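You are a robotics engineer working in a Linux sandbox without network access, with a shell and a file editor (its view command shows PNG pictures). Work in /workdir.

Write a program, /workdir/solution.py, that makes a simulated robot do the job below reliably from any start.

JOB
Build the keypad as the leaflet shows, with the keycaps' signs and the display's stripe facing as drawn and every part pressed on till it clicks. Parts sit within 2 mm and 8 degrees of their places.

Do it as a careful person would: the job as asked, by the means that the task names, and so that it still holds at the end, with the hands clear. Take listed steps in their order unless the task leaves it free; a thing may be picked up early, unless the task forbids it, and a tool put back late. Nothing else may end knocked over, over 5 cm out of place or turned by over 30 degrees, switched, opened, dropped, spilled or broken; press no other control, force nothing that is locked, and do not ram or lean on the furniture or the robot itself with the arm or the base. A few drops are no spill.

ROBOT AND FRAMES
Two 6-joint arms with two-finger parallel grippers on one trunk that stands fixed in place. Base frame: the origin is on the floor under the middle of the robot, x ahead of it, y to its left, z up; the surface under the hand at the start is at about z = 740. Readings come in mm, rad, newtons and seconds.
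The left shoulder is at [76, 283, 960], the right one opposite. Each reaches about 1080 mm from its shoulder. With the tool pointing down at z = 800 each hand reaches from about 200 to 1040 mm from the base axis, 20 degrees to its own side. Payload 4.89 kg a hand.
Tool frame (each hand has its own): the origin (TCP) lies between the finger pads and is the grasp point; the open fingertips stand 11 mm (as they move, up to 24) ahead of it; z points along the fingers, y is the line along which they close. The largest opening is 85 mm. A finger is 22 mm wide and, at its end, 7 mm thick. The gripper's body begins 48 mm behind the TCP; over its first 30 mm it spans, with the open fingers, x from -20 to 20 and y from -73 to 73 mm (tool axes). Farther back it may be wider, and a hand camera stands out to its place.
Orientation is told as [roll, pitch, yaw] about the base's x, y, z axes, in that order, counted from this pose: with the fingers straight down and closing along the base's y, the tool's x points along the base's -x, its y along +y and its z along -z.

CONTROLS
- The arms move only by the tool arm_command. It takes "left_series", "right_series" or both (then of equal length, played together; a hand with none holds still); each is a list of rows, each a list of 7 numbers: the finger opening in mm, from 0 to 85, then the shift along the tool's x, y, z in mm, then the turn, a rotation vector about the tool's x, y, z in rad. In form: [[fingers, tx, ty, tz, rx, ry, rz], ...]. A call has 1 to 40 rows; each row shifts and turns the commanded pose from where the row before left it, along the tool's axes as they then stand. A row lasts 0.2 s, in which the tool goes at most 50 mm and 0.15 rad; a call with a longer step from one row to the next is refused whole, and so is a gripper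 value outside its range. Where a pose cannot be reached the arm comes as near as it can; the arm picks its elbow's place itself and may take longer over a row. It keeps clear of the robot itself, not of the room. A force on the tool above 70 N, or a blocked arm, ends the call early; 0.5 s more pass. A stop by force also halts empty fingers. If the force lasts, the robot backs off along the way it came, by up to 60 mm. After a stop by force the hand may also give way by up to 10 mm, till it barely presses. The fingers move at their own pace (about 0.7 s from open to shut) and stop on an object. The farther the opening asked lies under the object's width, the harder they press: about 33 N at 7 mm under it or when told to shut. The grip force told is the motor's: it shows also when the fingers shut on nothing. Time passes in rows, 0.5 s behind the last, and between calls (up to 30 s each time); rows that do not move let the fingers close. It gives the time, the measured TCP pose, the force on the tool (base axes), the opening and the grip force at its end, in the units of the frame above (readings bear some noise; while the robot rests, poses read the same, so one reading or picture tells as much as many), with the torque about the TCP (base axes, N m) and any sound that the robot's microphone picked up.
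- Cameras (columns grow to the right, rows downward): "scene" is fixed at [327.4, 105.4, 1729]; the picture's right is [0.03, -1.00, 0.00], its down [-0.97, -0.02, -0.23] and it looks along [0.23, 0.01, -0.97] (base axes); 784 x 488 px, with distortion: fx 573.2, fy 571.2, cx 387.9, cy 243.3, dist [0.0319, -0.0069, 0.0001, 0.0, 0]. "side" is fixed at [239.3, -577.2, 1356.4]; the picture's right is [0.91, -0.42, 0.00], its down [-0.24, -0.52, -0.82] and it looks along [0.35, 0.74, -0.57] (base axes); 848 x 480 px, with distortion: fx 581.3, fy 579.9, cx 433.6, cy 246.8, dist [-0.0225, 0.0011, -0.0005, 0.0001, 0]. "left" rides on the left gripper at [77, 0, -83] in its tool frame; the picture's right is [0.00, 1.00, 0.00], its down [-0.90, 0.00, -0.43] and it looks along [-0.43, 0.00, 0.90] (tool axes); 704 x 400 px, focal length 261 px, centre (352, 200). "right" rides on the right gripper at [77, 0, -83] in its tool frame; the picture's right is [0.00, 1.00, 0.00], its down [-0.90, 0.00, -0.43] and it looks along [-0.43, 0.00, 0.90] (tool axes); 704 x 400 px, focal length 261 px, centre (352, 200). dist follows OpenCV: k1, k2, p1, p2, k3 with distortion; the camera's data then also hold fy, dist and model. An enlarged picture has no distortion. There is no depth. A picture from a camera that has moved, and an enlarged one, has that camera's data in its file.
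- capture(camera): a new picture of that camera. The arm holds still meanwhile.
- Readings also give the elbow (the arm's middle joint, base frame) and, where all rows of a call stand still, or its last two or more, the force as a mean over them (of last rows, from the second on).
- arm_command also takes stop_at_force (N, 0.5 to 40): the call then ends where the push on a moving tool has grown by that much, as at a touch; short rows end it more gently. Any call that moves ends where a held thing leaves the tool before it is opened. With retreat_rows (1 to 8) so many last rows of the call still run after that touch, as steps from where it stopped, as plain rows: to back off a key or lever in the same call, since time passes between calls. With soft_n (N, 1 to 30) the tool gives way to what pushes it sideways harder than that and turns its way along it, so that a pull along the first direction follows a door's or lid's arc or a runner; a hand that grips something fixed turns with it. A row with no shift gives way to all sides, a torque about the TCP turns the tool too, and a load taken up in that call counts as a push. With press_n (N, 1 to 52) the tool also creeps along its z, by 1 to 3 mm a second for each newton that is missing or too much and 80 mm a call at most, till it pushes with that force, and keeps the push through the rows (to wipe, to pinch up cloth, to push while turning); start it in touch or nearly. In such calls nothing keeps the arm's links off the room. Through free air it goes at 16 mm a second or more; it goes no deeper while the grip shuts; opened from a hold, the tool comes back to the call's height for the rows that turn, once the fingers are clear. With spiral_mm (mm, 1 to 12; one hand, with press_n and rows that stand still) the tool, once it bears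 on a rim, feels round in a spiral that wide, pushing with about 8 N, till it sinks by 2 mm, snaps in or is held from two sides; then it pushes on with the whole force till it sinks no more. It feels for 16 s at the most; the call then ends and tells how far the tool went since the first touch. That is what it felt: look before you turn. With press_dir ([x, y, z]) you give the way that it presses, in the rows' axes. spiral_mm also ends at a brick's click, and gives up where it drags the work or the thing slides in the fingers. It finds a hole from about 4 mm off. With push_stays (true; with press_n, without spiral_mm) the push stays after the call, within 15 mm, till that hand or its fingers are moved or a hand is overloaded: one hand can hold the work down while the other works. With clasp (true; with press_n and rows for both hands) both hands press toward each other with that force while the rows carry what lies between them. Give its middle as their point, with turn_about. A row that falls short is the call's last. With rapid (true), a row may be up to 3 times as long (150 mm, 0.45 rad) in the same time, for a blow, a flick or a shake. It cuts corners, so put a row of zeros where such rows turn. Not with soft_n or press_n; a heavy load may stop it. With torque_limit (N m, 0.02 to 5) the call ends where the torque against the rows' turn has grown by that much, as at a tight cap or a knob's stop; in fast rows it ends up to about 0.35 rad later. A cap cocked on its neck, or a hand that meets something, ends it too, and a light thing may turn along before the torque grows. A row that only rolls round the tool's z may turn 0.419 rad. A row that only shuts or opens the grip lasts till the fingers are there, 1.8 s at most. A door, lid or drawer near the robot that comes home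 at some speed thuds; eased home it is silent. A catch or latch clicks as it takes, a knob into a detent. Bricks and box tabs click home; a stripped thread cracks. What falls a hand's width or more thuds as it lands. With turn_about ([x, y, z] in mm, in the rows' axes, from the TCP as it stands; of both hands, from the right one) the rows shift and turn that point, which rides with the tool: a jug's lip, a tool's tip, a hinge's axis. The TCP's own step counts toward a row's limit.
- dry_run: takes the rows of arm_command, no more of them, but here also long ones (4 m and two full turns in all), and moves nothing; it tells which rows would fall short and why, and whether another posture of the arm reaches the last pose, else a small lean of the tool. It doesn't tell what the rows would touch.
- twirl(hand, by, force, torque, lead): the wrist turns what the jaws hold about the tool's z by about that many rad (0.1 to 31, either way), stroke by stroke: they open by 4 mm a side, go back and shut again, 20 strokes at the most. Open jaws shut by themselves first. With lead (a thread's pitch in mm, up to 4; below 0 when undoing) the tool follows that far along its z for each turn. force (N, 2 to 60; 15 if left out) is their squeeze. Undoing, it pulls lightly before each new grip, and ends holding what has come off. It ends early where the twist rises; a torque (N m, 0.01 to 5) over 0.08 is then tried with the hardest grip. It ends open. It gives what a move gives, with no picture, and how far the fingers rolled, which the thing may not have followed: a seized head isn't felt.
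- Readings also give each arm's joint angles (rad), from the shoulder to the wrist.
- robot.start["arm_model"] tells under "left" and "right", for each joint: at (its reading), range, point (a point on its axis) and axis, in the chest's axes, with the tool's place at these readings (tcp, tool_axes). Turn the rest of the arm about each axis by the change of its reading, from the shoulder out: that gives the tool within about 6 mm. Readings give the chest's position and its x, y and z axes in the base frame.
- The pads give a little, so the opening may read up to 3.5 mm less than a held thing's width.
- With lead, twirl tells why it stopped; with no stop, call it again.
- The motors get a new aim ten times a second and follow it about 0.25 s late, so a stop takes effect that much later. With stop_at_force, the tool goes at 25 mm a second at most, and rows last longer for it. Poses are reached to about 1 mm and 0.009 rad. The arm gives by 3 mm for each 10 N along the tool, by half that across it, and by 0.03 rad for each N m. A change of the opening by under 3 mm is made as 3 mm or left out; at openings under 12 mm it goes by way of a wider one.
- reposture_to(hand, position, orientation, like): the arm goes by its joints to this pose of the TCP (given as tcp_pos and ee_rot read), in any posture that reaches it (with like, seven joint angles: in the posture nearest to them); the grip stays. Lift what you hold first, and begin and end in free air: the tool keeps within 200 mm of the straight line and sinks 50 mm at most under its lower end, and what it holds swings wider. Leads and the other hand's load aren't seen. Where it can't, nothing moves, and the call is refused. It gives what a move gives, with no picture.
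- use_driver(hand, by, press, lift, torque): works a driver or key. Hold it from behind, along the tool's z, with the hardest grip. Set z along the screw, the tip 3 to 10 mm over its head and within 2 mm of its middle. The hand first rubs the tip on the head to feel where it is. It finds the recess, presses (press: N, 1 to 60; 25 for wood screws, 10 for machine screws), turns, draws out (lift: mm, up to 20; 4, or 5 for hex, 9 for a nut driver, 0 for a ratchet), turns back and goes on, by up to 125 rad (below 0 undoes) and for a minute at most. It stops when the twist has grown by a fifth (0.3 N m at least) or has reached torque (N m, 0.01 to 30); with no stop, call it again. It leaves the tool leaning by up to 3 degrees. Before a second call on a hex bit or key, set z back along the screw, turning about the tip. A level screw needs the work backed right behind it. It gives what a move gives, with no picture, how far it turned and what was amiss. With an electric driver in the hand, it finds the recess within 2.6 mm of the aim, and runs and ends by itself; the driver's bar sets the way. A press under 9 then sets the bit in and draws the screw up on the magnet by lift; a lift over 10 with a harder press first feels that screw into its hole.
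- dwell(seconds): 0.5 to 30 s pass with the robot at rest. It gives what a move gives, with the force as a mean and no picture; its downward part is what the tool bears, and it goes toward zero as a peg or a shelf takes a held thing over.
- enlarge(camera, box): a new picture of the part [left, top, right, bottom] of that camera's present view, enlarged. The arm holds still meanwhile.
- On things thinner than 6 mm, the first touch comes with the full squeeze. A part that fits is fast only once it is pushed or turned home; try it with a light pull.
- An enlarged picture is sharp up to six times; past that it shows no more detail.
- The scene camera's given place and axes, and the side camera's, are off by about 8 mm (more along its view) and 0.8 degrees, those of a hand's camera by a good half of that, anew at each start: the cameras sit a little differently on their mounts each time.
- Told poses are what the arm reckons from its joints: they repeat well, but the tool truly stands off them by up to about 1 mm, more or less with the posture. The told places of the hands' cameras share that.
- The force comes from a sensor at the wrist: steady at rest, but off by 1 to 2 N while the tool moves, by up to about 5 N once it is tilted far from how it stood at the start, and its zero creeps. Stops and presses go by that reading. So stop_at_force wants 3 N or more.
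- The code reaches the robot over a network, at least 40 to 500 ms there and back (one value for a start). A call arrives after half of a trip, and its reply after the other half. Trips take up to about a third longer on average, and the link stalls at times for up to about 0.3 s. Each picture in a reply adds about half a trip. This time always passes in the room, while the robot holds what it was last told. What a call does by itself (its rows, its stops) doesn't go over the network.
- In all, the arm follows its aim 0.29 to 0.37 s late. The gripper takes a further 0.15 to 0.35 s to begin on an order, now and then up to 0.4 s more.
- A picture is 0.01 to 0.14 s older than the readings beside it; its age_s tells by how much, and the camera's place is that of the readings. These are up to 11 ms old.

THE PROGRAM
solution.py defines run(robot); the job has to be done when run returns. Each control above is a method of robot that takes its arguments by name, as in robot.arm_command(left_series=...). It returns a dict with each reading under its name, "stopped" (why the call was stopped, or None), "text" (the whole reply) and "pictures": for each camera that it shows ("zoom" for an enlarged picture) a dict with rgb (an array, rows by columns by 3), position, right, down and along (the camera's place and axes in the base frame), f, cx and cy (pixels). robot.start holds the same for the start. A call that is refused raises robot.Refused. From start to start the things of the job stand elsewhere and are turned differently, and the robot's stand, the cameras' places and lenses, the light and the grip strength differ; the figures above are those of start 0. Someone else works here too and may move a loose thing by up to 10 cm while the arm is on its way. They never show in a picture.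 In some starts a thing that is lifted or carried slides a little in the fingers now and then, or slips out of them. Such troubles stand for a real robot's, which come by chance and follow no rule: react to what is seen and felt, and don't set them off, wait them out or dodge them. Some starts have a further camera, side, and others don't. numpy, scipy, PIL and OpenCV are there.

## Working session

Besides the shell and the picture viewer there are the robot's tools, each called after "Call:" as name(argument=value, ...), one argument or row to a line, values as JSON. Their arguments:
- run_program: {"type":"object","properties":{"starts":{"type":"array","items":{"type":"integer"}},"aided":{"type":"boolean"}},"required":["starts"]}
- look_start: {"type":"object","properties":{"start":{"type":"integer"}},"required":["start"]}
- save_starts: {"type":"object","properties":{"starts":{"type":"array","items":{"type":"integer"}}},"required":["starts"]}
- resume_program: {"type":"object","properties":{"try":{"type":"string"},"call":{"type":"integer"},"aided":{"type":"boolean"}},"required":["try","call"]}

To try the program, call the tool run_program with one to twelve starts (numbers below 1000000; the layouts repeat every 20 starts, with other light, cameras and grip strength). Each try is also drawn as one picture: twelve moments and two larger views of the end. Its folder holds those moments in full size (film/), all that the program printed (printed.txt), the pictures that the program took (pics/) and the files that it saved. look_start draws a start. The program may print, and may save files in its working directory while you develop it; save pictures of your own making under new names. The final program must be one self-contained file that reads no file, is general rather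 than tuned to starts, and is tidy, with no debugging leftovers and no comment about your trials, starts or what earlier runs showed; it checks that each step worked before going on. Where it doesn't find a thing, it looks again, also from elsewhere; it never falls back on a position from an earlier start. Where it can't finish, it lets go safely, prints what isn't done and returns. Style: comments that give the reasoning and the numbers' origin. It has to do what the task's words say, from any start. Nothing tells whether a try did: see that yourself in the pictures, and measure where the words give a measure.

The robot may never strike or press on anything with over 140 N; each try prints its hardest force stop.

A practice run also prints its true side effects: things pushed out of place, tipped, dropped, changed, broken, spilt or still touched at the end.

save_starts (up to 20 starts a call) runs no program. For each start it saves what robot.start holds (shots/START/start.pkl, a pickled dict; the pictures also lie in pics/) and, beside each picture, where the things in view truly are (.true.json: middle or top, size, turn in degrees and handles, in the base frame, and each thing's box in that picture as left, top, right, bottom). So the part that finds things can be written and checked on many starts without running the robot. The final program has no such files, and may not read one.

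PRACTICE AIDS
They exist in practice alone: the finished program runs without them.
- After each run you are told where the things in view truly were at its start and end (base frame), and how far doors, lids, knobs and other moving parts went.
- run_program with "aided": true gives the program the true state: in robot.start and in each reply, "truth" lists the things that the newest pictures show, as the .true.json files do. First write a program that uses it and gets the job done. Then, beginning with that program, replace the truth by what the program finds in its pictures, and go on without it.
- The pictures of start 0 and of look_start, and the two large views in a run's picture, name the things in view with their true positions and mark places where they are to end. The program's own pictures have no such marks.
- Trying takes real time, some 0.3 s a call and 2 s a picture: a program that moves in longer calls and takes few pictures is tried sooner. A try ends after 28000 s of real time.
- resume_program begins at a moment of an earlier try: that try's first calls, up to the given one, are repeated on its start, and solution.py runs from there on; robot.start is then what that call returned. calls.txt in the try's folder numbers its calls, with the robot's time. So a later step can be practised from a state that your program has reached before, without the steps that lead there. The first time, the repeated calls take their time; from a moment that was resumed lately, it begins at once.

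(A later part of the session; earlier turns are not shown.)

View /workdir/view/g.png

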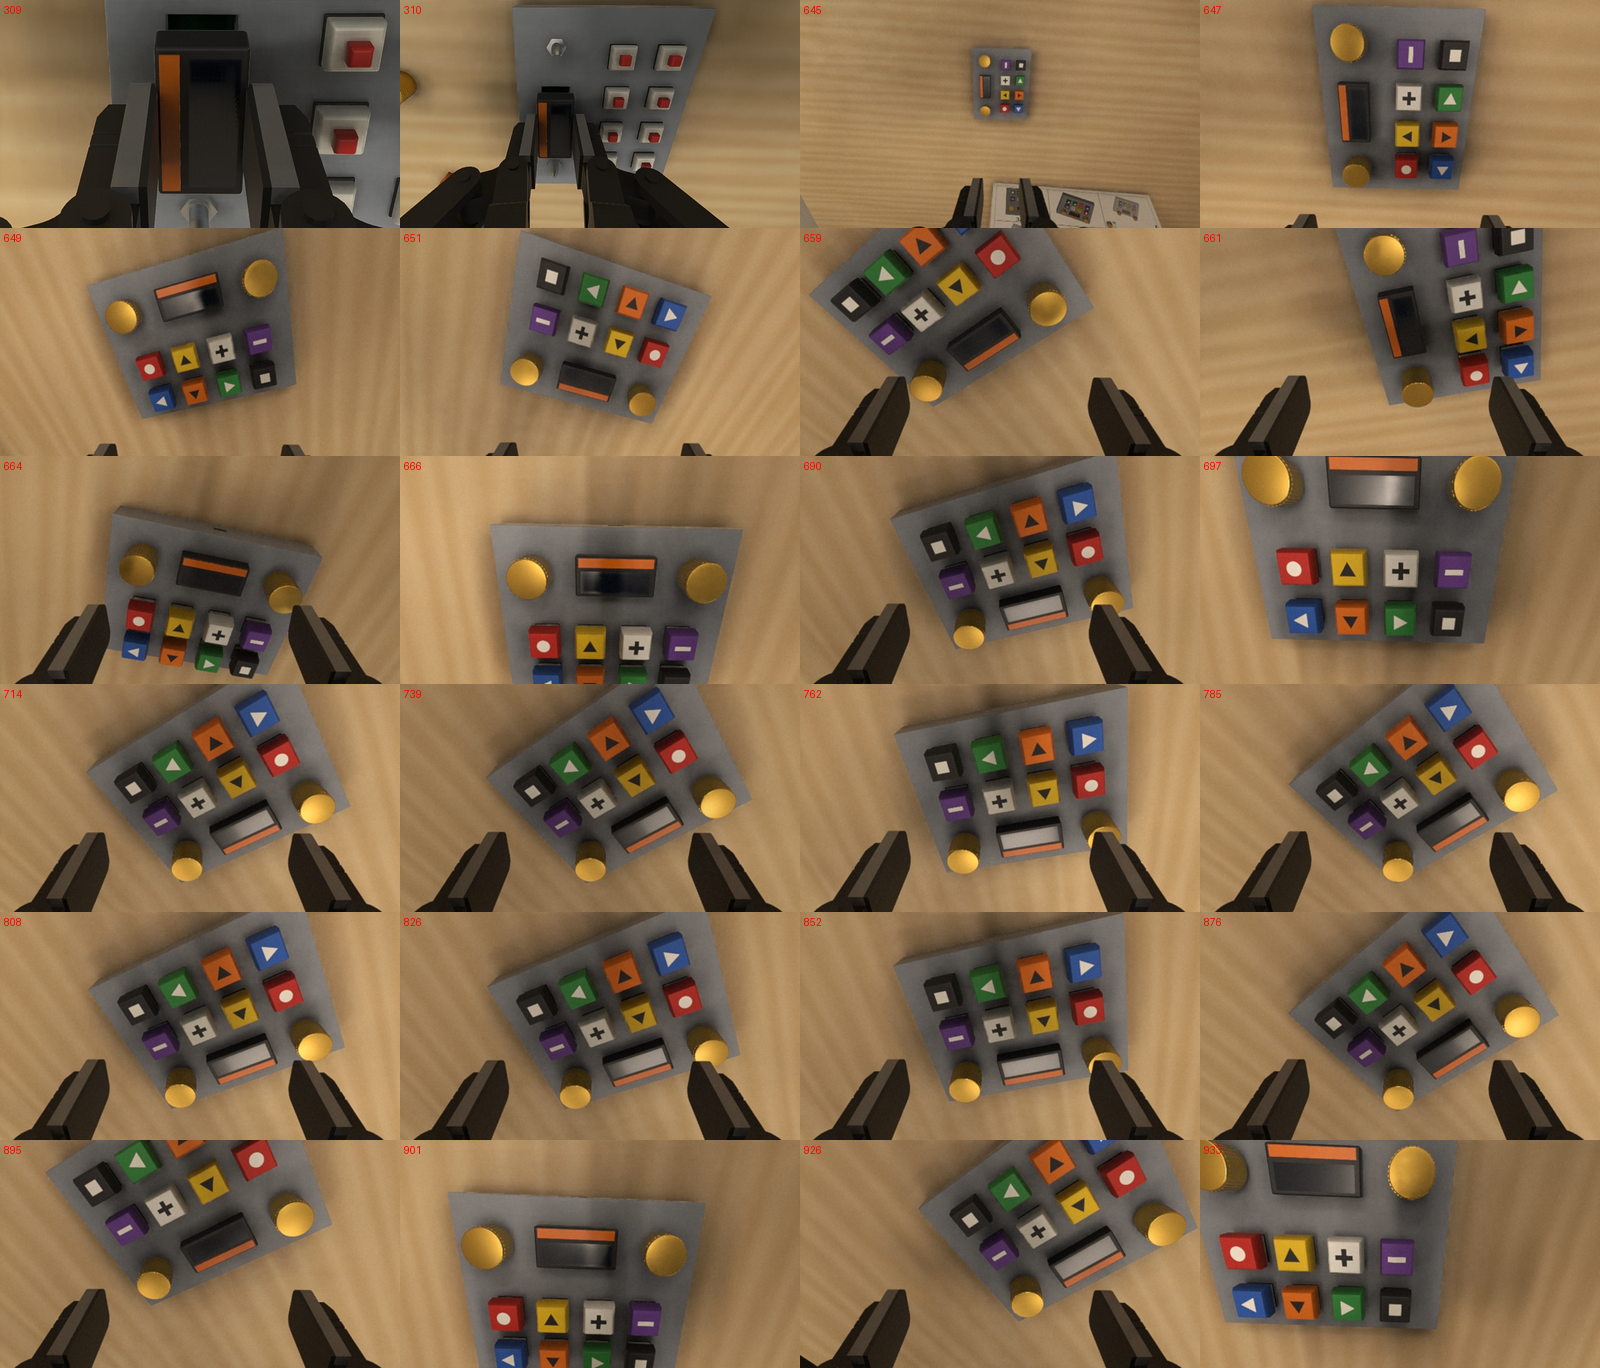

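```bash
cd /workdir; md5sum solution.py final_041.py; ls; ls src dev; wc -l src/*.py solution.py; ls -d tries/* 2>/dev/null | tail -15
```

```text
4525f450d6a32ca32a6b7039d5e61a89  solution.py
4525f450d6a32ca32a6b7039d5e61a89  final_041.py
dev
final_028.py
final_035.py
final_041.py
mk.sh
pics
runs
shots
solution.py
src
src_v1
src_v2
src_v3
src_v4
src_v5
src_v6
src_v7
start0
view
dev:
base.py
cal0.pkl
cases.py
coarse.py
conf.py
conf2.py
ev.py
ev2.py
fin.py
grid.py
leaf1.py
leaf2.py
leaf3.py
lib.py
mkresume.py
mont.py
mont2.py
pics.py
sec.py
seq.py
t1.py
t10.py
t11.py
t12.py
t13.py
t14.py
t15.py
t16.py
t17.py
t18.py
t19.py
t2.py
t20.py
t21.py
t22.py
t23.py
t24.py
t25.py
t26.py
t27.py
t28.py
t29.py
t3.py
t4.py
t5.py
t6.py
t7.py
t8.py
t9.py
truth.py
vis0.py

src:
a_geometry.py
b2_stray.py
b_vision.py
c_hand.py
d_job.py
dbg.py
x_drop.py
x_inject.py
x_leaf.py
x_lean.py
x_misname.py
x_offset.py
x_resume.py
x_side.py
x_strip.py
x_test1.py
x_test2.py
   194 src/a_geometry.py
   303 src/b2_stray.py
   293 src/b_vision.py
   158 src/c_hand.py
   744 src/d_job.py
    22 src/dbg.py
    28 src/x_drop.py
    24 src/x_inject.py
    28 src/x_leaf.py
    16 src/x_lean.py
     9 src/x_misname.py
     7 src/x_offset.py
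    36 src/x_resume.py
    31 src/x_side.py
    16 src/x_strip.py
    40 src/x_test1.py
    30 src/x_test2.py
  1652 solution.py
  3631 total
```

```bash
cd /workdir; cat src/d_job.py
```

```text
# ---------------------------------------------------------------- the job

@dataclass(eq=False)
class Step:
    kind: Kind
    seat: np.ndarray  # the part's pose in the case's frame, once it is home
    entry: float  # it meets its hole, stem or shaft this far above the seat
    label: str


def plan():
    """The leaflet's steps 2 to 7, in their order. The heights follow from the parts' sizes."""
    steps = [Step(SWITCH, pose((*key, -5.0)), 5.0, f"switch {n + 1}") for n, key in enumerate(KEYS)]
    steps.append(Step(DISPLAY, pose((*SLOT, -5.0)), 5.0, "display"))  # stripe toward the back edge
    # Quarter turns as drawn: the arrows point up (yellow), left (blue), down (orange), right (green).
    caps = ((RED, 0), (YELLOW, 1), (WHITE, 0), (PURPLE, 0), (BLUE, 2), (ORANGE, -1), (GREEN, 0), (BLACK, 0))
    steps += [Step(kind, pose((*key, 6.4), turns * QUARTER), 3.6, kind.name)
              for key, (kind, turns) in zip(KEYS, caps)]
    return steps + [Step(KNOB, pose((*shaft, 2.8)), 10.7, side + " knob")
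                    for shaft, side in zip(SHAFTS, ("left", "right"))]


class Trouble(Exception):
    """A step can't be finished."""


TRAVEL_Z = TABLE_Z + 50  # fingertips; a held part then clears the finished keypad (38 mm) by 5 mm
LEVEL = (3, 3, 0, 0, 0, 0.05)  # doubt in the case's pose once its height has been felt


class Job:
    def __init__(self, robot):
        self.hands = Hand(robot, "left"), Hand(robot, "right")
        self.active = None
        self.case = None
        self.case_lost = False
        self.loose = []
        self.leaflet = find_leaflet([])
        self.done = []
        self.vain = 0  # tries in a row to get hold of a stray part
        self.searches_left = 100  # places to examine; a dropped part takes a few, a wedged one some twenty
        self.dice = np.random.default_rng(0)
        self.standpoints = itertools.cycle(((0, 230), (-50, 160), (-30, 290)))

    # ------------------------------------------------------------ getting about

    def rise(self, hand):
        if hand.at[2] < TRAVEL_Z - 2:
            hand.move(shifted(hand.aim, z=TRAVEL_Z - hand.at[2]))

    def park(self, hand):
        self.rise(hand)
        hand.move(pose((430, 400 * hand.sign, TABLE_Z + 260)))

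    def use(self, hand):
        """One hand works at a time; the other waits high up on its own side."""
        if self.active is not hand:
            self.park(self.hands[hand is self.hands[0]])
            self.active = hand
            self.case[2, 3] = hand.plate_z  # the two arms reckon it differently by some tenths
        self.rise(hand)
        return hand

    def hand_for(self, at):
        """The hand of that side, but no change of hands for a part near the middle."""
        if self.active and at[1] * self.active.sign > -60:
            return self.active
        return self.hands[int(at[1] < 0)]

    def case_clearance(self, at):
        """Distance from the case's sides; below 0 over the case."""
        local = apply(inverse(self.case), (*at[:2], 0))[:2]
        beyond = abs(local) - np.array(CASE_SIZE) / 2
        return norm(np.maximum(beyond, 0)) + min(beyond.max(), 0)

    def clearance(self, at):
        """Distance from the case or the leaflet, whichever is nearer."""
        return min(self.case_clearance(at), depth_outside(self.leaflet, at))

    def leaflet_foot(self, y):
        """The x at which the leaflet stands, if it does at this y."""
        beside = self.leaflet[abs(self.leaflet[:, 1] - y) < 60]
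        return beside[:, 0].min() if len(beside) else math.inf

    def awkwardness(self, hand, frame):
        """A cost for a pose of the hand: its wrist near the stop (3.05 rad), its camera near the leaflet.

        The camera stands out 100 mm, 90 mm up, where the leaning leaflet is 35 mm behind its foot.
        """
        twist = abs(hand.twist(frame[:3, 3], yaw_of(frame)))
        x, y, _ = apply(pose(frame[:3, 3], yaw_of(frame)), (-100, 0, 0))
        return 0.3 * twist + 100 * (twist > 2.9) + 2 * max(0, 15 - (self.leaflet_foot(y) + 35 - x))

    # ------------------------------------------------------------ looking round

    def survey(self):
        """From 316 mm up, two pictures a hand cover the table as far as the arms reach.

        Each further survey is taken from a little elsewhere.
        """
        if self.active:
            self.park(self.active)
        self.active, views = None, []
        ahead, aside = next(self.standpoints)
        for x in (680, 420):
            for hand in self.hands:
                hand.move(pose((x + ahead, aside * hand.sign, TABLE_Z + 316)), opening=85)
                views.append(hand.enlarge(OVER_FINGERS))
        self.leaflet = find_leaflet(views)
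        return views

    def look_down(self, hand, at, yaw=0.0):
        """A view that reaches 130 mm and more to all sides of a point."""
        self.rise(hand)
        hand.move(pose((min(at[0], self.leaflet_foot(at[1])), at[1], TABLE_Z + 210), yaw), opening=85)
        return hand.enlarge(OVER_FINGERS)

    def note(self, view):
        """Bring the list of loose parts up to date with a view.

        Parts that touch can't be named, so one stays listed until its place is seen to be bare.
        """
        seen, rims = sightings(view), patches(view)[0]

        def stale(old):
            place = np.r_[old.at, TABLE_Z + 7]
            bare = all(cv2.pointPolygonTest(rim, view.project(place).tolist(), False) < 0 for rim in rims)
            in_sight = view.shows(view.project(circle(70) + place)).all()
            return (bare and in_sight) or any(apart(old.at, new.at) < 20 for new in seen)

        listed = [old for old in self.loose if not stale(old)] + seen
        self.loose = [each for each in listed if self.case_clearance(each.at) > 0]

    def listed(self, kind):
        return [each for each in self.loose if each.kind is kind]

    def look_close(self, hand, at, opening):
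        """A view from just over a loose part, which also brings the list up to date."""
        hand.move(pose((*at, TABLE_Z + 68)), opening=opening)
        view = hand.look((*at, hand.plate_z - CASE_HEIGHT), 2.2)
        self.note(view)
        return view

    def relist(self, kind):
        """Survey anew for a kind of part. From that far it may get a wrong name, so if need be
        look closely at the others, first at those whose name is listed most often."""
        print("EVENT survey")  #DBG
        for view in self.survey():
            self.note(view)
        for other in sorted(self.loose, key=lambda each: -len(self.listed(each.kind))):
            if not self.listed(kind) and other.at[0] > TABLE_EDGE:
                print("EVENT close look", other.kind.name, other.at)  #DBG
                self.look_close(self.use(self.hand_for(other.at)), other.at, kind.opening)

    def measure_case(self, view, guess, doubt=LEVEL):
        """The case's pose if enough of its edges fit near the guess, else None."""
        covered = view.hidden.copy()
        for step in self.done:
            view.hide(step.kind.body(guess @ step.seat))
        frame, share = fit([view], CASE, guess, doubt, 2.5)
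        pieces = len(outline(view, CASE, frame)[0])
        view.hidden = covered
        print("case", P6(guess), P6(frame), round(share, 2), pieces)  #DBG
        return frame if share > 0.7 and pieces > 25 else None  # 25 pieces: about one side

    def search_case(self, view, near, radius):
        """Look for the case within radius of a point. Gives its pose, or None."""
        # A built-up case is nearly the same after half a turn, but a push doesn't turn it that far.
        yaws = full_circle(math.radians(3))
        if self.case is not None:
            yaws = yaw_of(self.case) + np.radians(np.arange(-75, 76, 3))
        middle = np.r_[near[:2], view.hand.plate_z]
        overhead = Overhead(view, middle, radius + 110)
        guess = search(overhead, CASE, [pose(middle, yaw) for yaw in yaws], radius)
        if view.hand.calibrated:
            return self.measure_case(view, guess)
        guess = search(view, CASE, [nudged(guess, (0, 0, z, 0, 0, turn)) for z in range(-12, 13, 4)
                                    for turn in np.linspace(-0.04, 0.04, 5)], 12)
        return self.measure_case(view, guess, (5, 5, 10, 0.03, 0.03, 0.1))

    def keep_case(self, hand, frame):
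        self.case, self.case_lost = pose(np.r_[frame[:2, 3], hand.plate_z], yaw_of(frame)), False

    def find_case(self, views):
        """Try the large patches of a survey for the case, which with its walls covers 20000 mm^2."""
        large = sorted(large_patches(views), key=lambda patch: abs(math.prod(patch[3]) - 20000))
        for view, _, middle, _ in large:
            frame = self.search_case(view, middle, 70)
            if frame is not None:
                self.keep_case(view.hand, frame)
                return True
        return False

    def refind_case(self, hand):
        """Look for the case from higher up, where a push of 100 mm to any side is still in the picture."""
        self.rise(hand)
        x, y, z = self.case[:3, 3]
        for height, yaw in ((170, 0), (290, 0), (220, 0.8), (220, -0.8)):
            hand.move(pose((min(x + 30, self.leaflet_foot(y) - 40), y, z + height), yaw))
            frame = self.search_case(hand.look((x, y, z), 1.3), (x, y), height - 30)
            if frame is not None:
                self.keep_case(hand, frame)
                return
        raise Trouble("the case is no longer to be found")

    # ------------------------------------------------------------ calibrating a hand's camera

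    def fit_mount(self, hand):
        """Find the camera's place on the hand, all but its height, from four views of the case.

        With the hand turned between the views, an error in that place moves the case about.
        """
        sights = []
        for yaw, offset, zoom in ((0, (25, 0, 130), 1.7), (-1.1, (20, 25, 75), 1.5),
                                  (0, (0, -30, 50), 1.5), (1.1, (20, 0, 75), 1.5)):
            top = self.case[:3, 3]
            hand.move(pose(top, yaw) @ pose(offset), opening=85)
            view = hand.look(top, zoom)
            frame = self.search_case(view, top, 110)
            if frame is None:
                self.refind_case(hand)
                return False
            self.keep_case(hand, frame)
            if apart(top, frame[:2, 3]) > 25:  # more than the camera's error: it has been pushed
                return False
            sights.append(Edges(view, CASE, frame, 2.0))
        told = hand.mount

        def misses(values):
            hand.mount = nudged(told, values[:6])
            return [edges.misses(nudged(self.case, (*values[6:8], 0, 0, 0, values[8]))) for edges in sights]

        values = np.zeros(9)
        for loss in ("linear", "cauchy"):
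            values = least_squares(lambda trial: np.concatenate(misses(trial)), values, x_scale="jac",
                                   loss=loss, f_scale=0.3).x
        print("cal", values, np.array([np.median(abs(e)) for e in misses(values)]))  #DBG
        if max(np.median(abs(each)) for each in misses(values)) > 0.7:  # pixels: three times an edge's noise
            hand.mount = told
            return False
        self.case = nudged(self.case, (*values[6:8], 0, 0, 0, values[8]))
        return True

    def feel_plate(self, hand):
        """Touch the bare strip between the keys and the slot, which fixes the camera's height."""
        above = pose(apply(self.case, (0, 10.5, 30)), wrap(yaw_of(self.case), math.pi))
        hand.move(above, opening=0)
        touched = not hand.move(shifted(above, z=-42), step=1.5, stop_at_force=4)
        felt = hand.at[2]
        hand.move(above)
        frame = self.measure_case(hand.look(self.case[:3, 3], 1.4), self.case)
        if not touched or frame is None or apart(frame[:2, 3], self.case[:2, 3]) > 2:
            self.refind_case(hand)  # the case has been pushed, so the touch may have been elsewhere
            return False
        hand.mount = shifted(hand.mount, z=felt - hand.plate_z)
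        hand.plate_z = self.case[2, 3] = felt
        print("plate", P6(self.case), "mount", P6(hand.mount))  #DBG
        return True

    def calibrate(self, hand):
        self.use(hand)
        hand.calibrated = any(self.fit_mount(hand) for _ in range(4))
        if not (hand.calibrated and any(self.feel_plate(hand) for _ in range(3))):
            raise Trouble(f"the {hand.side} hand's camera couldn't be calibrated on the case")

    # ------------------------------------------------------------ taking a part that stands on the table

    def finger_clearance(self, sighting, grasp):
        """Room between the open fingers and the case, the leaflet or the other loose parts."""
        half = sighting.kind.opening / 2
        rim = apply(grasp, [(x, y, 0) for x in (-11, 0, 11) for y in (-half - 13, -half, half, half + 13)])
        gaps = [apart(point, other.at) - other.kind.radius
                for point in rim for other in self.loose if other is not sighting]
        return min(gaps + [self.clearance(point) for point in rim])

    def best_seat(self, hand, step, held):
        """Of the turns in which the part looks as drawn, the one that suits the hand best: (cost, seat).

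        Among the keys the fingers should close across the rows, which have the wider gap.
        """
        options = []
        for turn in full_circle(step.kind.period or QUARTER):
            seat = step.seat @ pose(yaw=turn)
            target = self.case @ seat @ inverse(held)
            along = abs(math.sin(yaw_of(target) - yaw_of(self.case))) * (step.kind.grip_turn == QUARTER)
            options.append((self.awkwardness(hand, target) + 2 * along, seat))
        return min(options, key=lambda option: option[0])

    def choose_grasp(self, hand, step, sighting, frame):
        """The grasp that suits the hand best, both here and at the part's place."""
        def cost(grasp):
            return (self.awkwardness(hand, grasp) + self.best_seat(hand, step, inverse(grasp) @ frame)[0]
                    + 0.5 * max(0, 5 - self.finger_clearance(sighting, grasp)))

        return min((frame @ pose((0, 0, step.kind.tip_z), turn) for turn in full_circle(step.kind.grip_turn)),
                   key=cost)

    def take(self, hand, step, near):
        """Measure the part twice, ever closer, and grip it. Gives its pose in the hand, or None."""
        kind, table = step.kind, hand.plate_z - CASE_HEIGHT
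        doubt = (3, 3, 0, 0, 0, 0.1 if kind.period else 0)
        wide = self.look_close(hand, near, kind.opening)
        sighting = min(self.listed(kind), key=lambda each: apart(each.at, near), default=None)
        print("wide", [(s.kind.name, s.at) for s in sightings(wide)])  #DBG
        if sighting is None or apart(sighting.at, near) > 25:
            return None
        turned = [pose((*sighting.at, table), yaw) for yaw in np.arange(0, kind.period or 0.1, 0.1)]
        frame, share = fit([wide], kind.shape, search(wide, kind.shape, turned, 6), doubt)
< truncated lines 311-444 >
... look isn't the first over again
        for yaw, ahead in ((turn - 2, 0), (turn, 0), (turn + 2, 0), (hand.sign * -QUARTER, 55)):
            hand.move(pose(stand, yaw) @ pose((ahead, 0, 0)), opening=85)
            views.append(hand.look(near, 1.8))
            case = self.measure_case(views[-1], self.case) if self.case_clearance(near) < 30 else None
            if case is not None:
                self.keep_case(hand, case)
        dbg_state(self, hand, kind, near, 4)  #DBG
        around = self.surroundings([other for other in self.loose if apart(other.at, near) > 15])
        ruled_out = {kind, *(step.kind for step in self.done)}
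        rivals = [other for other in KINDS if other not in ruled_out]
        return identify(kind, rivals, views, around, near, self.dice)

    def locate(self, kind, near):
        """The pose of a part that is astray.

        The part itself fits by over 0.35 in colour and over 0.6 in outline; other things stay
        under 0.15 in the one or under 0.4 in the other. In deep shade only its colour may tell.
        """
        fallback, least = None, 0.6
        for spot in self.hunt(kind, near):
            frame, colour, share = self.examine(kind, spot)
            print("EVENT examined", spot, P6(frame @ pose((0, 0, kind.height / 2))), round(share, 2), round(colour, 2))  #DBG
            if colour > 0.15 and share > 0.4:
                return frame
            if colour > least:
                fallback, least = frame, colour
        if fallback is None:
            raise Trouble("it is nowhere to be seen")
        return fallback

    def best_of(self, hand, options):
        """The cheapest of some (cost, pose, ...), with more and more left to chance as tries fail."""
        return min(options, key=lambda option: option[0] + self.awkwardness(hand, option[1])
                   + 2 * self.vain * self.dice.random())

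    def dislodge(self, hand, kind, frame, room):
        """Push a part gently toward open ground. Gives where it may then lie."""
        _, start, end = self.best_of(hand, free_pushes(kind, frame, room))
        print("EVENT push", P6(start), P6(end), round(_, 1))  #DBG
        hand.move(shifted(start, z=max(10, TRAVEL_Z - start[2, 3])), opening=0)
        if hand.move(start, step=4, stop_at_force=5):
            hand.move(end, step=3, stop_at_force=4)  # more would slide the case
        pushed = hand.at - start[:3, 3]
        self.rise(hand)
        return kind.middle(frame) + pushed

    def snatch(self, hand, kind, frame):
        """Grip a part however it lies. Gives its pose in the hand.

        Where no grasp has room, the part is pushed instead. Each third try does the other thing.
        Just before the leaflet the hand fits only side on, and a push would shift the leaflet.
        There the fingers may close across the part's corners, which turns it square to them.
        """
        middle = kind.middle(frame)
        room = self.surroundings(self.loose).room_round(middle)
        grasps = list(free_grasps(kind, frame, closing_poses(kind, frame), room))
        cornered = depth_outside(self.leaflet, middle) < 50
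        if cornered:
            side_on = [pose(middle, yaw) for yaw in (-0.4, 0, 0.4)]
            grasps += [(cost + 9, *rest) for cost, *rest in free_grasps(kind, frame, side_on, room)]
        _, grasp, opening, width, gap = self.best_of(hand, grasps)
        self.vain += 1
        if not cornered and (gap < 0) != (self.vain % 3 == 0):
            raise Astray(self.dislodge(hand, kind, frame, room))
        print("EVENT snatch", P6(grasp), round(_, 1), DBG["grasp"].get(round(_, 4), "askew"), round(width, 1), round(gap, 1))  #DBG
        back = grasp @ pose((0, 0, 25))
        above = shifted(back, z=max(0, TRAVEL_Z + 12 - back[2, 3]))
        hand.move(above, opening=opening)
        unloaded = hand.force[2]
        if hand.move(back, step=5, stop_at_force=8):
            hand.settle(grasp, step=3, stop_at_force=8)
        if norm(hand.at - grasp[:3, 3]) < 2.5:
            hand.grip(0)
            held = inverse(hand.pose) @ frame
            if abs(hand.gap - width) < 3:
                hand.move(shifted(hand.aim, z=8), step=4)
                if unloaded - hand.force[2] < 2:  # if the part is wedged, the case's 6 N come along
                    self.vain = 0
                    return held
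                print("EVENT wedged", unloaded, hand.force)  #DBG
                hand.move(shifted(hand.aim, z=-8), step=4)
            hand.grip(opening)
        print("EVENT snatch failed", hand.gap, hand.at - grasp[:3, 3])  #DBG
        hand.move(above)
        raise Astray(middle, hemmed_in=True)

    def recover(self, step, astray):
        """Find a part that is astray.

        True if it has fallen into its own place, False if it stands free on the table. Any other
        way it is picked up and set down better, and is astray once more.
        """
        kind = step.kind
        frame = self.locate(kind, astray.near)
        middle = kind.middle(frame)
        self.loose = [other for other in self.loose if apart(other.at, middle) > 13]
        off = inverse(self.case @ step.seat) @ frame
        if frame[2, 2] > 0.98:  # upright within 11 degrees
            if norm(off[:3, 3]) < 3 and abs(wrap(yaw_of(off), kind.period or 0.1)) < 0.15:
                return True
            on_table = frame[2, 3] < self.case[2, 3] - CASE_HEIGHT + 3
            if on_table and self.clearance(middle) > 30 and not astray.hemmed_in:
                self.loose.append(Sighting(kind, middle[:2]))
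                self.vain = 0
                return False
        hand = self.use(self.hand_for(middle))
        raise Astray(self.put_down(hand, kind, self.snatch(hand, kind, frame)))

    # ------------------------------------------------------------ mounting a part

    def in_hand(self, hand, kind, held):
        """The part's pose in the hand, or None if it has slid or turned in the fingers.

        One camera can hardly tell a shift along its view, so the height stays as gripped. The pads
        square a part to about a degree.
        """
        reckoned, doubt = hand.pose @ held, (1.5, 1.5, 0, 0, 0, 0.01 * (kind.period > 0))
        frame, share = fit([hand.look(hand.at, kind.zoom)], kind.shape, reckoned, doubt)
        print("held", P6(held), P6(inverse(hand.pose) @ frame), round(share, 2))  #DBG
        off = inverse(reckoned) @ frame
        steady = share > 0.6 and norm(off[:3, 3]) < 1.5 and abs(yaw_of(off)) < 0.05
        if steady and abs(hand.gap - kind.width) < 1.5:
            return inverse(hand.pose) @ frame
        print("EVENT slid", P6(held), P6(inverse(hand.pose) @ frame), round(share, 2))  #DBG
        print(f"The {kind.name} no longer sits as it was gripped; it will be taken anew.")
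        return None

    def over_seat(self, seat, held, height):
        """The upright pose of the hand that has the held part this high over its seat."""
        frame = self.case @ seat @ inverse(held)
        upright = pose(frame[:3, 3], yaw_of(frame))
        return shifted(upright, *(apply(self.case @ seat, (0, 0, height)) - apply(upright, held[:3, 3])))

    def bring(self, hand, step, held):
        """Carry the part to just over its place, and measure it and the case there.

        Gives the seat and the part's pose in the hand, or None if the part has to be put down.
        """
        def view_of_case(zoom):
            view = hand.look(self.case[:3, 3], zoom)
            view.hide(step.kind.body(hand.pose @ held))
            return view

        for _ in range(3):
            seat = self.best_seat(hand, step, held)[1]
            above = self.over_seat(seat, held, step.entry + 6)
            self.rise(hand)
            hand.move(shifted(above, z=TRAVEL_Z - above[2, 3]), step=25)
            arrived = hand.move(above, step=5, stop_at_force=6)
            held = self.in_hand(hand, step.kind, held)
            if held is None:
                return None
            case = self.measure_case(view_of_case(1.4), self.case)
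            if case is not None and arrived:
                self.keep_case(hand, case)
                return seat, held
            print("EVENT case moved", arrived)  #DBG
            self.rise(hand)
            case = self.search_case(view_of_case(1), self.case[:2, 3], 110)  # someone may have pushed it
            if case is None:
                break
            self.keep_case(hand, case)
        self.case_lost = True
        return None

    def insert(self, hand, step, seat, held):
        """Set the part in and press it. True if it is in its place, if perhaps not yet home.

        The chamfers lead it in from about 1 mm off. If it stays on the rim, it tries all round.
        """
        home = self.over_seat(seat, held, 0)[2, 3]
        rim = home + 0.7 * step.entry  # a part that has gone in waits 1 to 2 mm over its seat
        clicks = hand.clicks + 1
        for offset in ((0, 0, 0), *circle(2.6, 0, 6)):
            hand.settle(shifted(self.over_seat(seat, held, step.entry + 2), *offset), stop_at_force=6)
            hand.touch(step.entry + 5)
            print("touch", P6(inverse(self.case @ seat) @ hand.pose @ held))  #DBG
            if hand.at[2] > rim:
                print("on rim", P6(inverse(self.case @ seat) @ hand.pose @ held))  #DBG
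                hand.press(clicks, rim - 0.5, force=12)
            if hand.at[2] < rim:
                hand.press(clicks, home - 2)
            if hand.at[2] < rim or hand.clicks >= clicks:
                print("pressed", P6(inverse(self.case @ seat) @ hand.pose @ held), hand.clicks - clicks)  #DBG
                return True
            print("EVENT peck missed", P6(inverse(self.case @ seat) @ hand.pose @ held))  #DBG
        print("EVENT not inside", hand.at[2] - home)  #DBG
        self.case_lost = True
        return False

    def place(self, step):
        """Fetch a part and leave it in its place. True if it has clicked there."""
        held = self.fetch(step)
        hand = self.active
        clicks = hand.clicks
        placing = self.bring(hand, step, held)
        if not (placing and self.insert(hand, step, *placing)):
            raise Astray(self.put_down(hand, step.kind, held))
        hand.grip(hand.gap + 3.6)  # about the least that the gripper does; it fits between the caps
        self.rise(hand)
        return hand.clicks > clicks

    def press_on_top(self, step):
        """Press a part that is in its place with the shut fingertips. True if it is then home.

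        One that takes the whole force without a click was home before, unless it stands on a rim.
        """
        hand = self.use(self.hand_for(self.case[:2, 3]))
        self.refind_case(hand)
        top = step.kind.height + step.seat[2, 3] + hand.plate_z
        above = pose((*apply(self.case, step.seat[:3, 3])[:2], TRAVEL_Z))
        clicks = hand.clicks + 1
        hand.move(above, opening=0)
        hand.touch(TRAVEL_Z - top + 3)
        print("EVENT top press", round(hand.at[2] - top, 1))  #DBG
        hand.press(clicks, top - 2)
        print("EVENT top pressed", round(hand.at[2] - top, 1), hand.clicks - clicks)  #DBG
        home = hand.clicks >= clicks or abs(hand.at[2] - top) < 1.8  # half a rim's 3.6 mm
        self.rise(hand)
        return home

    def mount(self, step, astray=None):
        for _ in range(40):  # turning an upside-down part over takes four rounds, freeing a wedged one ten
            try:
                lies_in = astray is not None and self.recover(step, astray)
                if (not lies_in and self.place(step)) or self.press_on_top(step):
                    self.done.append(step)
                    return
                astray = Astray(apply(self.case, step.seat[:3, 3]))
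            except Astray as news:
                astray = news
        raise Trouble("it couldn't be brought home")

    def missing(self, steps):
        """Those of these steps whose parts show in their places from none of three sides.

        Out of glare, a part's outline fits by 0.7 or more where it sits, by under 0.4 on the bare place.
        """
        hand = self.use(self.hand_for(self.case[:2, 3]))
        self.refind_case(hand)
        doubt = (1, 1, 0, 0, 0, 0)
        for yaw in (0, 1.3, -1.3):
            if steps:
                hand.move(pose(self.case[:3, 3], yaw) @ pose((40, 0, 70)), opening=85)
                view = hand.look(self.case[:3, 3], 1.6)
                dbg_state(self, hand, KNOB, self.case[:3, 3], 1)  #DBG
                print("EVENT final", np.array([fit([view], step.kind.shape, self.case @ step.seat, doubt)[1] for step in steps]))  #DBG
                steps = [step for step in steps
                         if fit([view], step.kind.shape, self.case @ step.seat, doubt)[1] < 0.5]
        return steps

    def build(self, steps):
        for _ in range(3):
            views = self.survey()
            if self.find_case(views):
                break
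        else:
            raise Trouble("the case wasn't found")
        for hand in self.hands:
            self.calibrate(hand)
        self.leaflet = find_leaflet(views)  # the same pictures now tell more exactly
        print("leaflet", self.leaflet[[0, 22]])  #DBG
        for view in views:
            self.note(view)
        print(sorted((s.kind.name, s.at.round().tolist()) for s in self.loose))  #DBG
        for step in steps:
            print("=====", step.label); DBG["tag"] = step.label  #DBG
            self.mount(step)
        in_sight = steps[len(KEYS):]  # a keycap shows for its switch, and takes it down with it
        for step in self.missing(in_sight):
            self.done.remove(step)
            self.mount(step, Astray(apply(self.case, step.seat[:3, 3])))
        if sum(hand.clicks for hand in self.hands) < len(steps):  # a click went unheard, or a part popped out
            for step in in_sight:
                if not self.press_on_top(step):
                    self.done.remove(step)
                    raise Trouble("it doesn't sit at its height")

    def withdraw(self, hand):
        """Leave on the table whatever the hand still holds, and take the hand out of the way."""
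        if hand.holding:
            hand.holding = False  # a slip now is no reason to stop
            self.rise(hand)
            hand.move(pose((*self.free_spot(hand, 0)[:2, 3], TRAVEL_Z), hand.yaw), step=25)
            hand.touch(TRAVEL_Z - TABLE_Z)
            hand.grip(hand.gap + 12)
        self.park(hand)


def run(robot):
    job, steps = Job(robot), plan()
    try:
        job.build(steps)
        print("The keypad is built.")
    except (Trouble, robot.Refused) as trouble:
        left = [step.label for step in steps if step not in job.done]
        print(f"Not done: {', '.join(left)}. Stopped at the first of these: {trouble}.")
    dbg_save(job)  #DBG
    for hand in job.hands:
        job.withdraw(hand)
```

```bash
cd /workdir; sed -n 308,448p src/d_job.py
```

```text
            return None
        turned = [pose((*sighting.at, table), yaw) for yaw in np.arange(0, kind.period or 0.1, 0.1)]
        frame, share = fit([wide], kind.shape, search(wide, kind.shape, turned, 6), doubt)
        grasp = self.choose_grasp(hand, step, sighting, frame)
        print("first", P6(frame), round(share, 2), "clear", round(self.finger_clearance(sighting, grasp), 1))  #DBG
        if share < 0.6 or self.finger_clearance(sighting, grasp) < 0:
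            return None
        hand.move(shifted(grasp, z=TRAVEL_Z - grasp[2, 3]))
        hand.move(shifted(grasp, z=table + 32 - grasp[2, 3]))
        better, share = fit([hand.look(kind.middle(frame), kind.zoom)], kind.shape, frame, doubt, 1.6)
        print("second", P6(better), round(share, 2))  #DBG
        if share < 0.6 or not hand.settle(better @ inverse(frame) @ grasp, step=5, stop_at_force=8):
            return None
        hand.grip(0)
        if abs(hand.gap - kind.width) > 1.2:
            hand.grip(kind.opening)
            return None
        self.loose.remove(sighting)
        held = inverse(hand.pose) @ better
        held[1, 3] = 0  # the fingers have centred it
        return held

    def fetch(self, step):
        """Take a part for this step with the nearer hand. Gives its pose in that hand."""
        def order(sighting):
            at = sighting.at
            return at[0] < TABLE_EDGE, self.hand_for(at) is not self.active, apart(at, self.case[:2, 3])

        tried = self.case[:2, 3]
        for _ in range(3):
            if not self.listed(step.kind):
                self.relist(step.kind)
            sighting = min(self.listed(step.kind), key=order, default=None)
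            if sighting is None:
                break
            hand = self.use(self.hand_for(sighting.at))
            held = self.take(hand, step, sighting.at)
            if held is not None:
                return held
            print("EVENT take failed")  #DBG
            again, tried = apart(tried, sighting.at) < 10, sighting.at
            if again:
                break
            self.note(self.look_down(hand, sighting.at))  # someone may have moved it
        raise Astray(tried, hemmed_in=True)

    def free_spot(self, hand, lean):
        """The nearest pose at table height, leaning sideways so much, with room for part and hand."""
        length = 200 if lean > 0.75 else 0  # a hand that leans far lies low over so much of the table

        def cost(option):
            x, y, side = option
            lane = [(x, y + side * along) for along in range(0, length + 1, 25)]
            gaps = [self.case_clearance(at) - 15 - 100 * self.case_lost for at in lane]
            gaps += [apart(at, other.at) - other.kind.radius for at in lane for other in self.loose]
            gaps += [self.leaflet_foot(at[1]) - x - 15 for at in lane]
            gaps.append(600 - abs(y + 1.7 * side * length))  # keeps the wrist over the table
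            return apart((x, y), hand.at) + 20 * max(0, 45 - min(gaps))

        reachable = itertools.product(range(400, 641, 20), hand.sign * np.arange(0, 361, 20), (-1, 1))
        x, y, side = min(reachable, key=cost)
        return pose((x, y, hand.plate_z - CASE_HEIGHT), side * QUARTER, lean)

    def put_down(self, hand, kind, held):
        """Set the held part on a free spot, as upright as the hand can. Gives where it then lies."""
        spot = self.free_spot(hand, righting(held)[0])
        lowest = np.vstack([kind.body(held), rectangle(22, 22)])  # the part or a fingertip
        hang_now, hang_then = (-(lowest @ frame[2, :3]).min() for frame in (hand.pose, spot))
        print("EVENT put down", P6(spot), round(hang_now, 1), round(hang_then, 1))  #DBG
        height = TRAVEL_Z + max(0, hang_now - 7)
        hand.move(shifted(hand.aim, z=max(0, height - hand.at[2])), step=15)
        # The hand keeps its lean on the way, and changes it only over the free spot.
        leaning = pose(-hand.aim[:3, 3]) @ hand.aim
        hand.move(pose((*spot[:2, 3], height), yaw_of(spot) - hand.yaw) @ leaning, step=25)
        hand.move(shifted(spot, z=hang_then + 25))
        if hand.move(shifted(spot, z=hang_then + 5), step=4, stop_at_force=6):
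            hand.touch(10)
        print("set at", P6(hand.pose @ held), hand.at[2] - spot[2, 3] - hang_then)  #DBG
        hand.grip(hand.gap + 12)
        self.rise(hand)
        return kind.middle(spot @ held)

    # ------------------------------------------------------------ getting a dropped part back

    def surroundings(self, loose):
        """The case as built so far, the leaflet and these loose parts."""
        top = rectangle(*CASE_SIZE)
        things = [(("wall",), np.vstack([top - (0, 0, 0.1), top - (0, 0, CASE_HEIGHT)])), (("plate",), top)]
        things += [(("hole",), hole + (0, 0, 0.01)) for hole in HOLES]
        things += [(("steel",), drum(*size, 8) + (*shaft, 0))
                   for shaft in SHAFTS for size in ((13, 2), (6.5, 13))]  # the nut and the shaft
        for step in self.done:
            shape = step.kind.shape
            for paint, corners in zip(shape.paints, shape.solids + shape.marks):
                things.append(((paint,), np.maximum(apply(step.seat, corners), (-math.inf, -math.inf, 0))))
        things = [(paints, apply(self.case, corners)) for paints, corners in things]
        table = self.case[2, 3] - CASE_HEIGHT
        for other in loose:
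            bounds = drum(2 * other.kind.radius + 4, other.kind.height, 8) + (*other.at, table)
            things.append((("wood", *other.kind.shape.paints), bounds))
        return Surroundings(things, self.leaflet, table)

    def lying_at(self, x, y):
        """Where the middle of a part that lies there is likely to be."""
        return x, y, self.case[2, 3] + (11 if self.case_clearance((x, y)) < 0 else 8 - CASE_HEIGHT)

    def hunt(self, kind, near):
        """Yield the places where a part may lie, from ever wider looks.

        The last look doesn't trust the list of loose parts, where it may stand under a wrong name.
        """
        listed = [other for other in self.loose if other.kind is not kind or apart(other.at, near) > 13]
        self.loose = listed
        for wide, known in ((False, listed), (True, listed), (True, [])):
            hand = self.use(self.hand_for(near))
            if wide or self.case_lost or self.case_clearance(near) < 60:
                self.refind_case(hand)
            views = self.survey() if wide else [self.look_down(hand, near, yaw) for yaw in (1.2, -1.2)]
            grid = np.array([[self.lying_at(x, y) for x in range(240, 900, 4)] for y in range(-540, 541, 4)])
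            found = [(strength - apart(at, near) / 500 - (at[0] < TABLE_EDGE), at)
                     for strength, at in suspects(kind, views, self.surroundings(known), grid)
                     if wide or apart(at, near) < 220]
            found.sort(key=lambda each: -each[0])
            print("suspects", [(round(float(a), 2), b) for a, b in found[:6]])  #DBG
            for view in views:
                self.note(view)
            yield from (at for _, at in found[:8 if wide else 3])
            yield np.array(self.lying_at(*near))

    def examine(self, kind, near):
        """Look at a place from three sides and from above, and fit the part to what lies there."""
        self.searches_left -= 1
        if self.searches_left < 0:
            raise Trouble("the search for it has been given up")
        hand, views = self.use(self.hand_for(near)), []
        stand = (min(near[0], self.leaflet_foot(near[1]) - 50), near[1], TABLE_Z + 62)
        turn = self.dice.uniform(-0.3, 0.3)  # so that a second look isn't the first over again
        for yaw, ahead in ((turn - 2, 0), (turn, 0), (turn + 2, 0), (hand.sign * -QUARTER, 55)):
            hand.move(pose(stand, yaw) @ pose((ahead, 0, 0)), opening=85)
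            views.append(hand.look(near, 1.8))
            case = self.measure_case(views[-1], self.case) if self.case_clearance(near) < 30 else None
```

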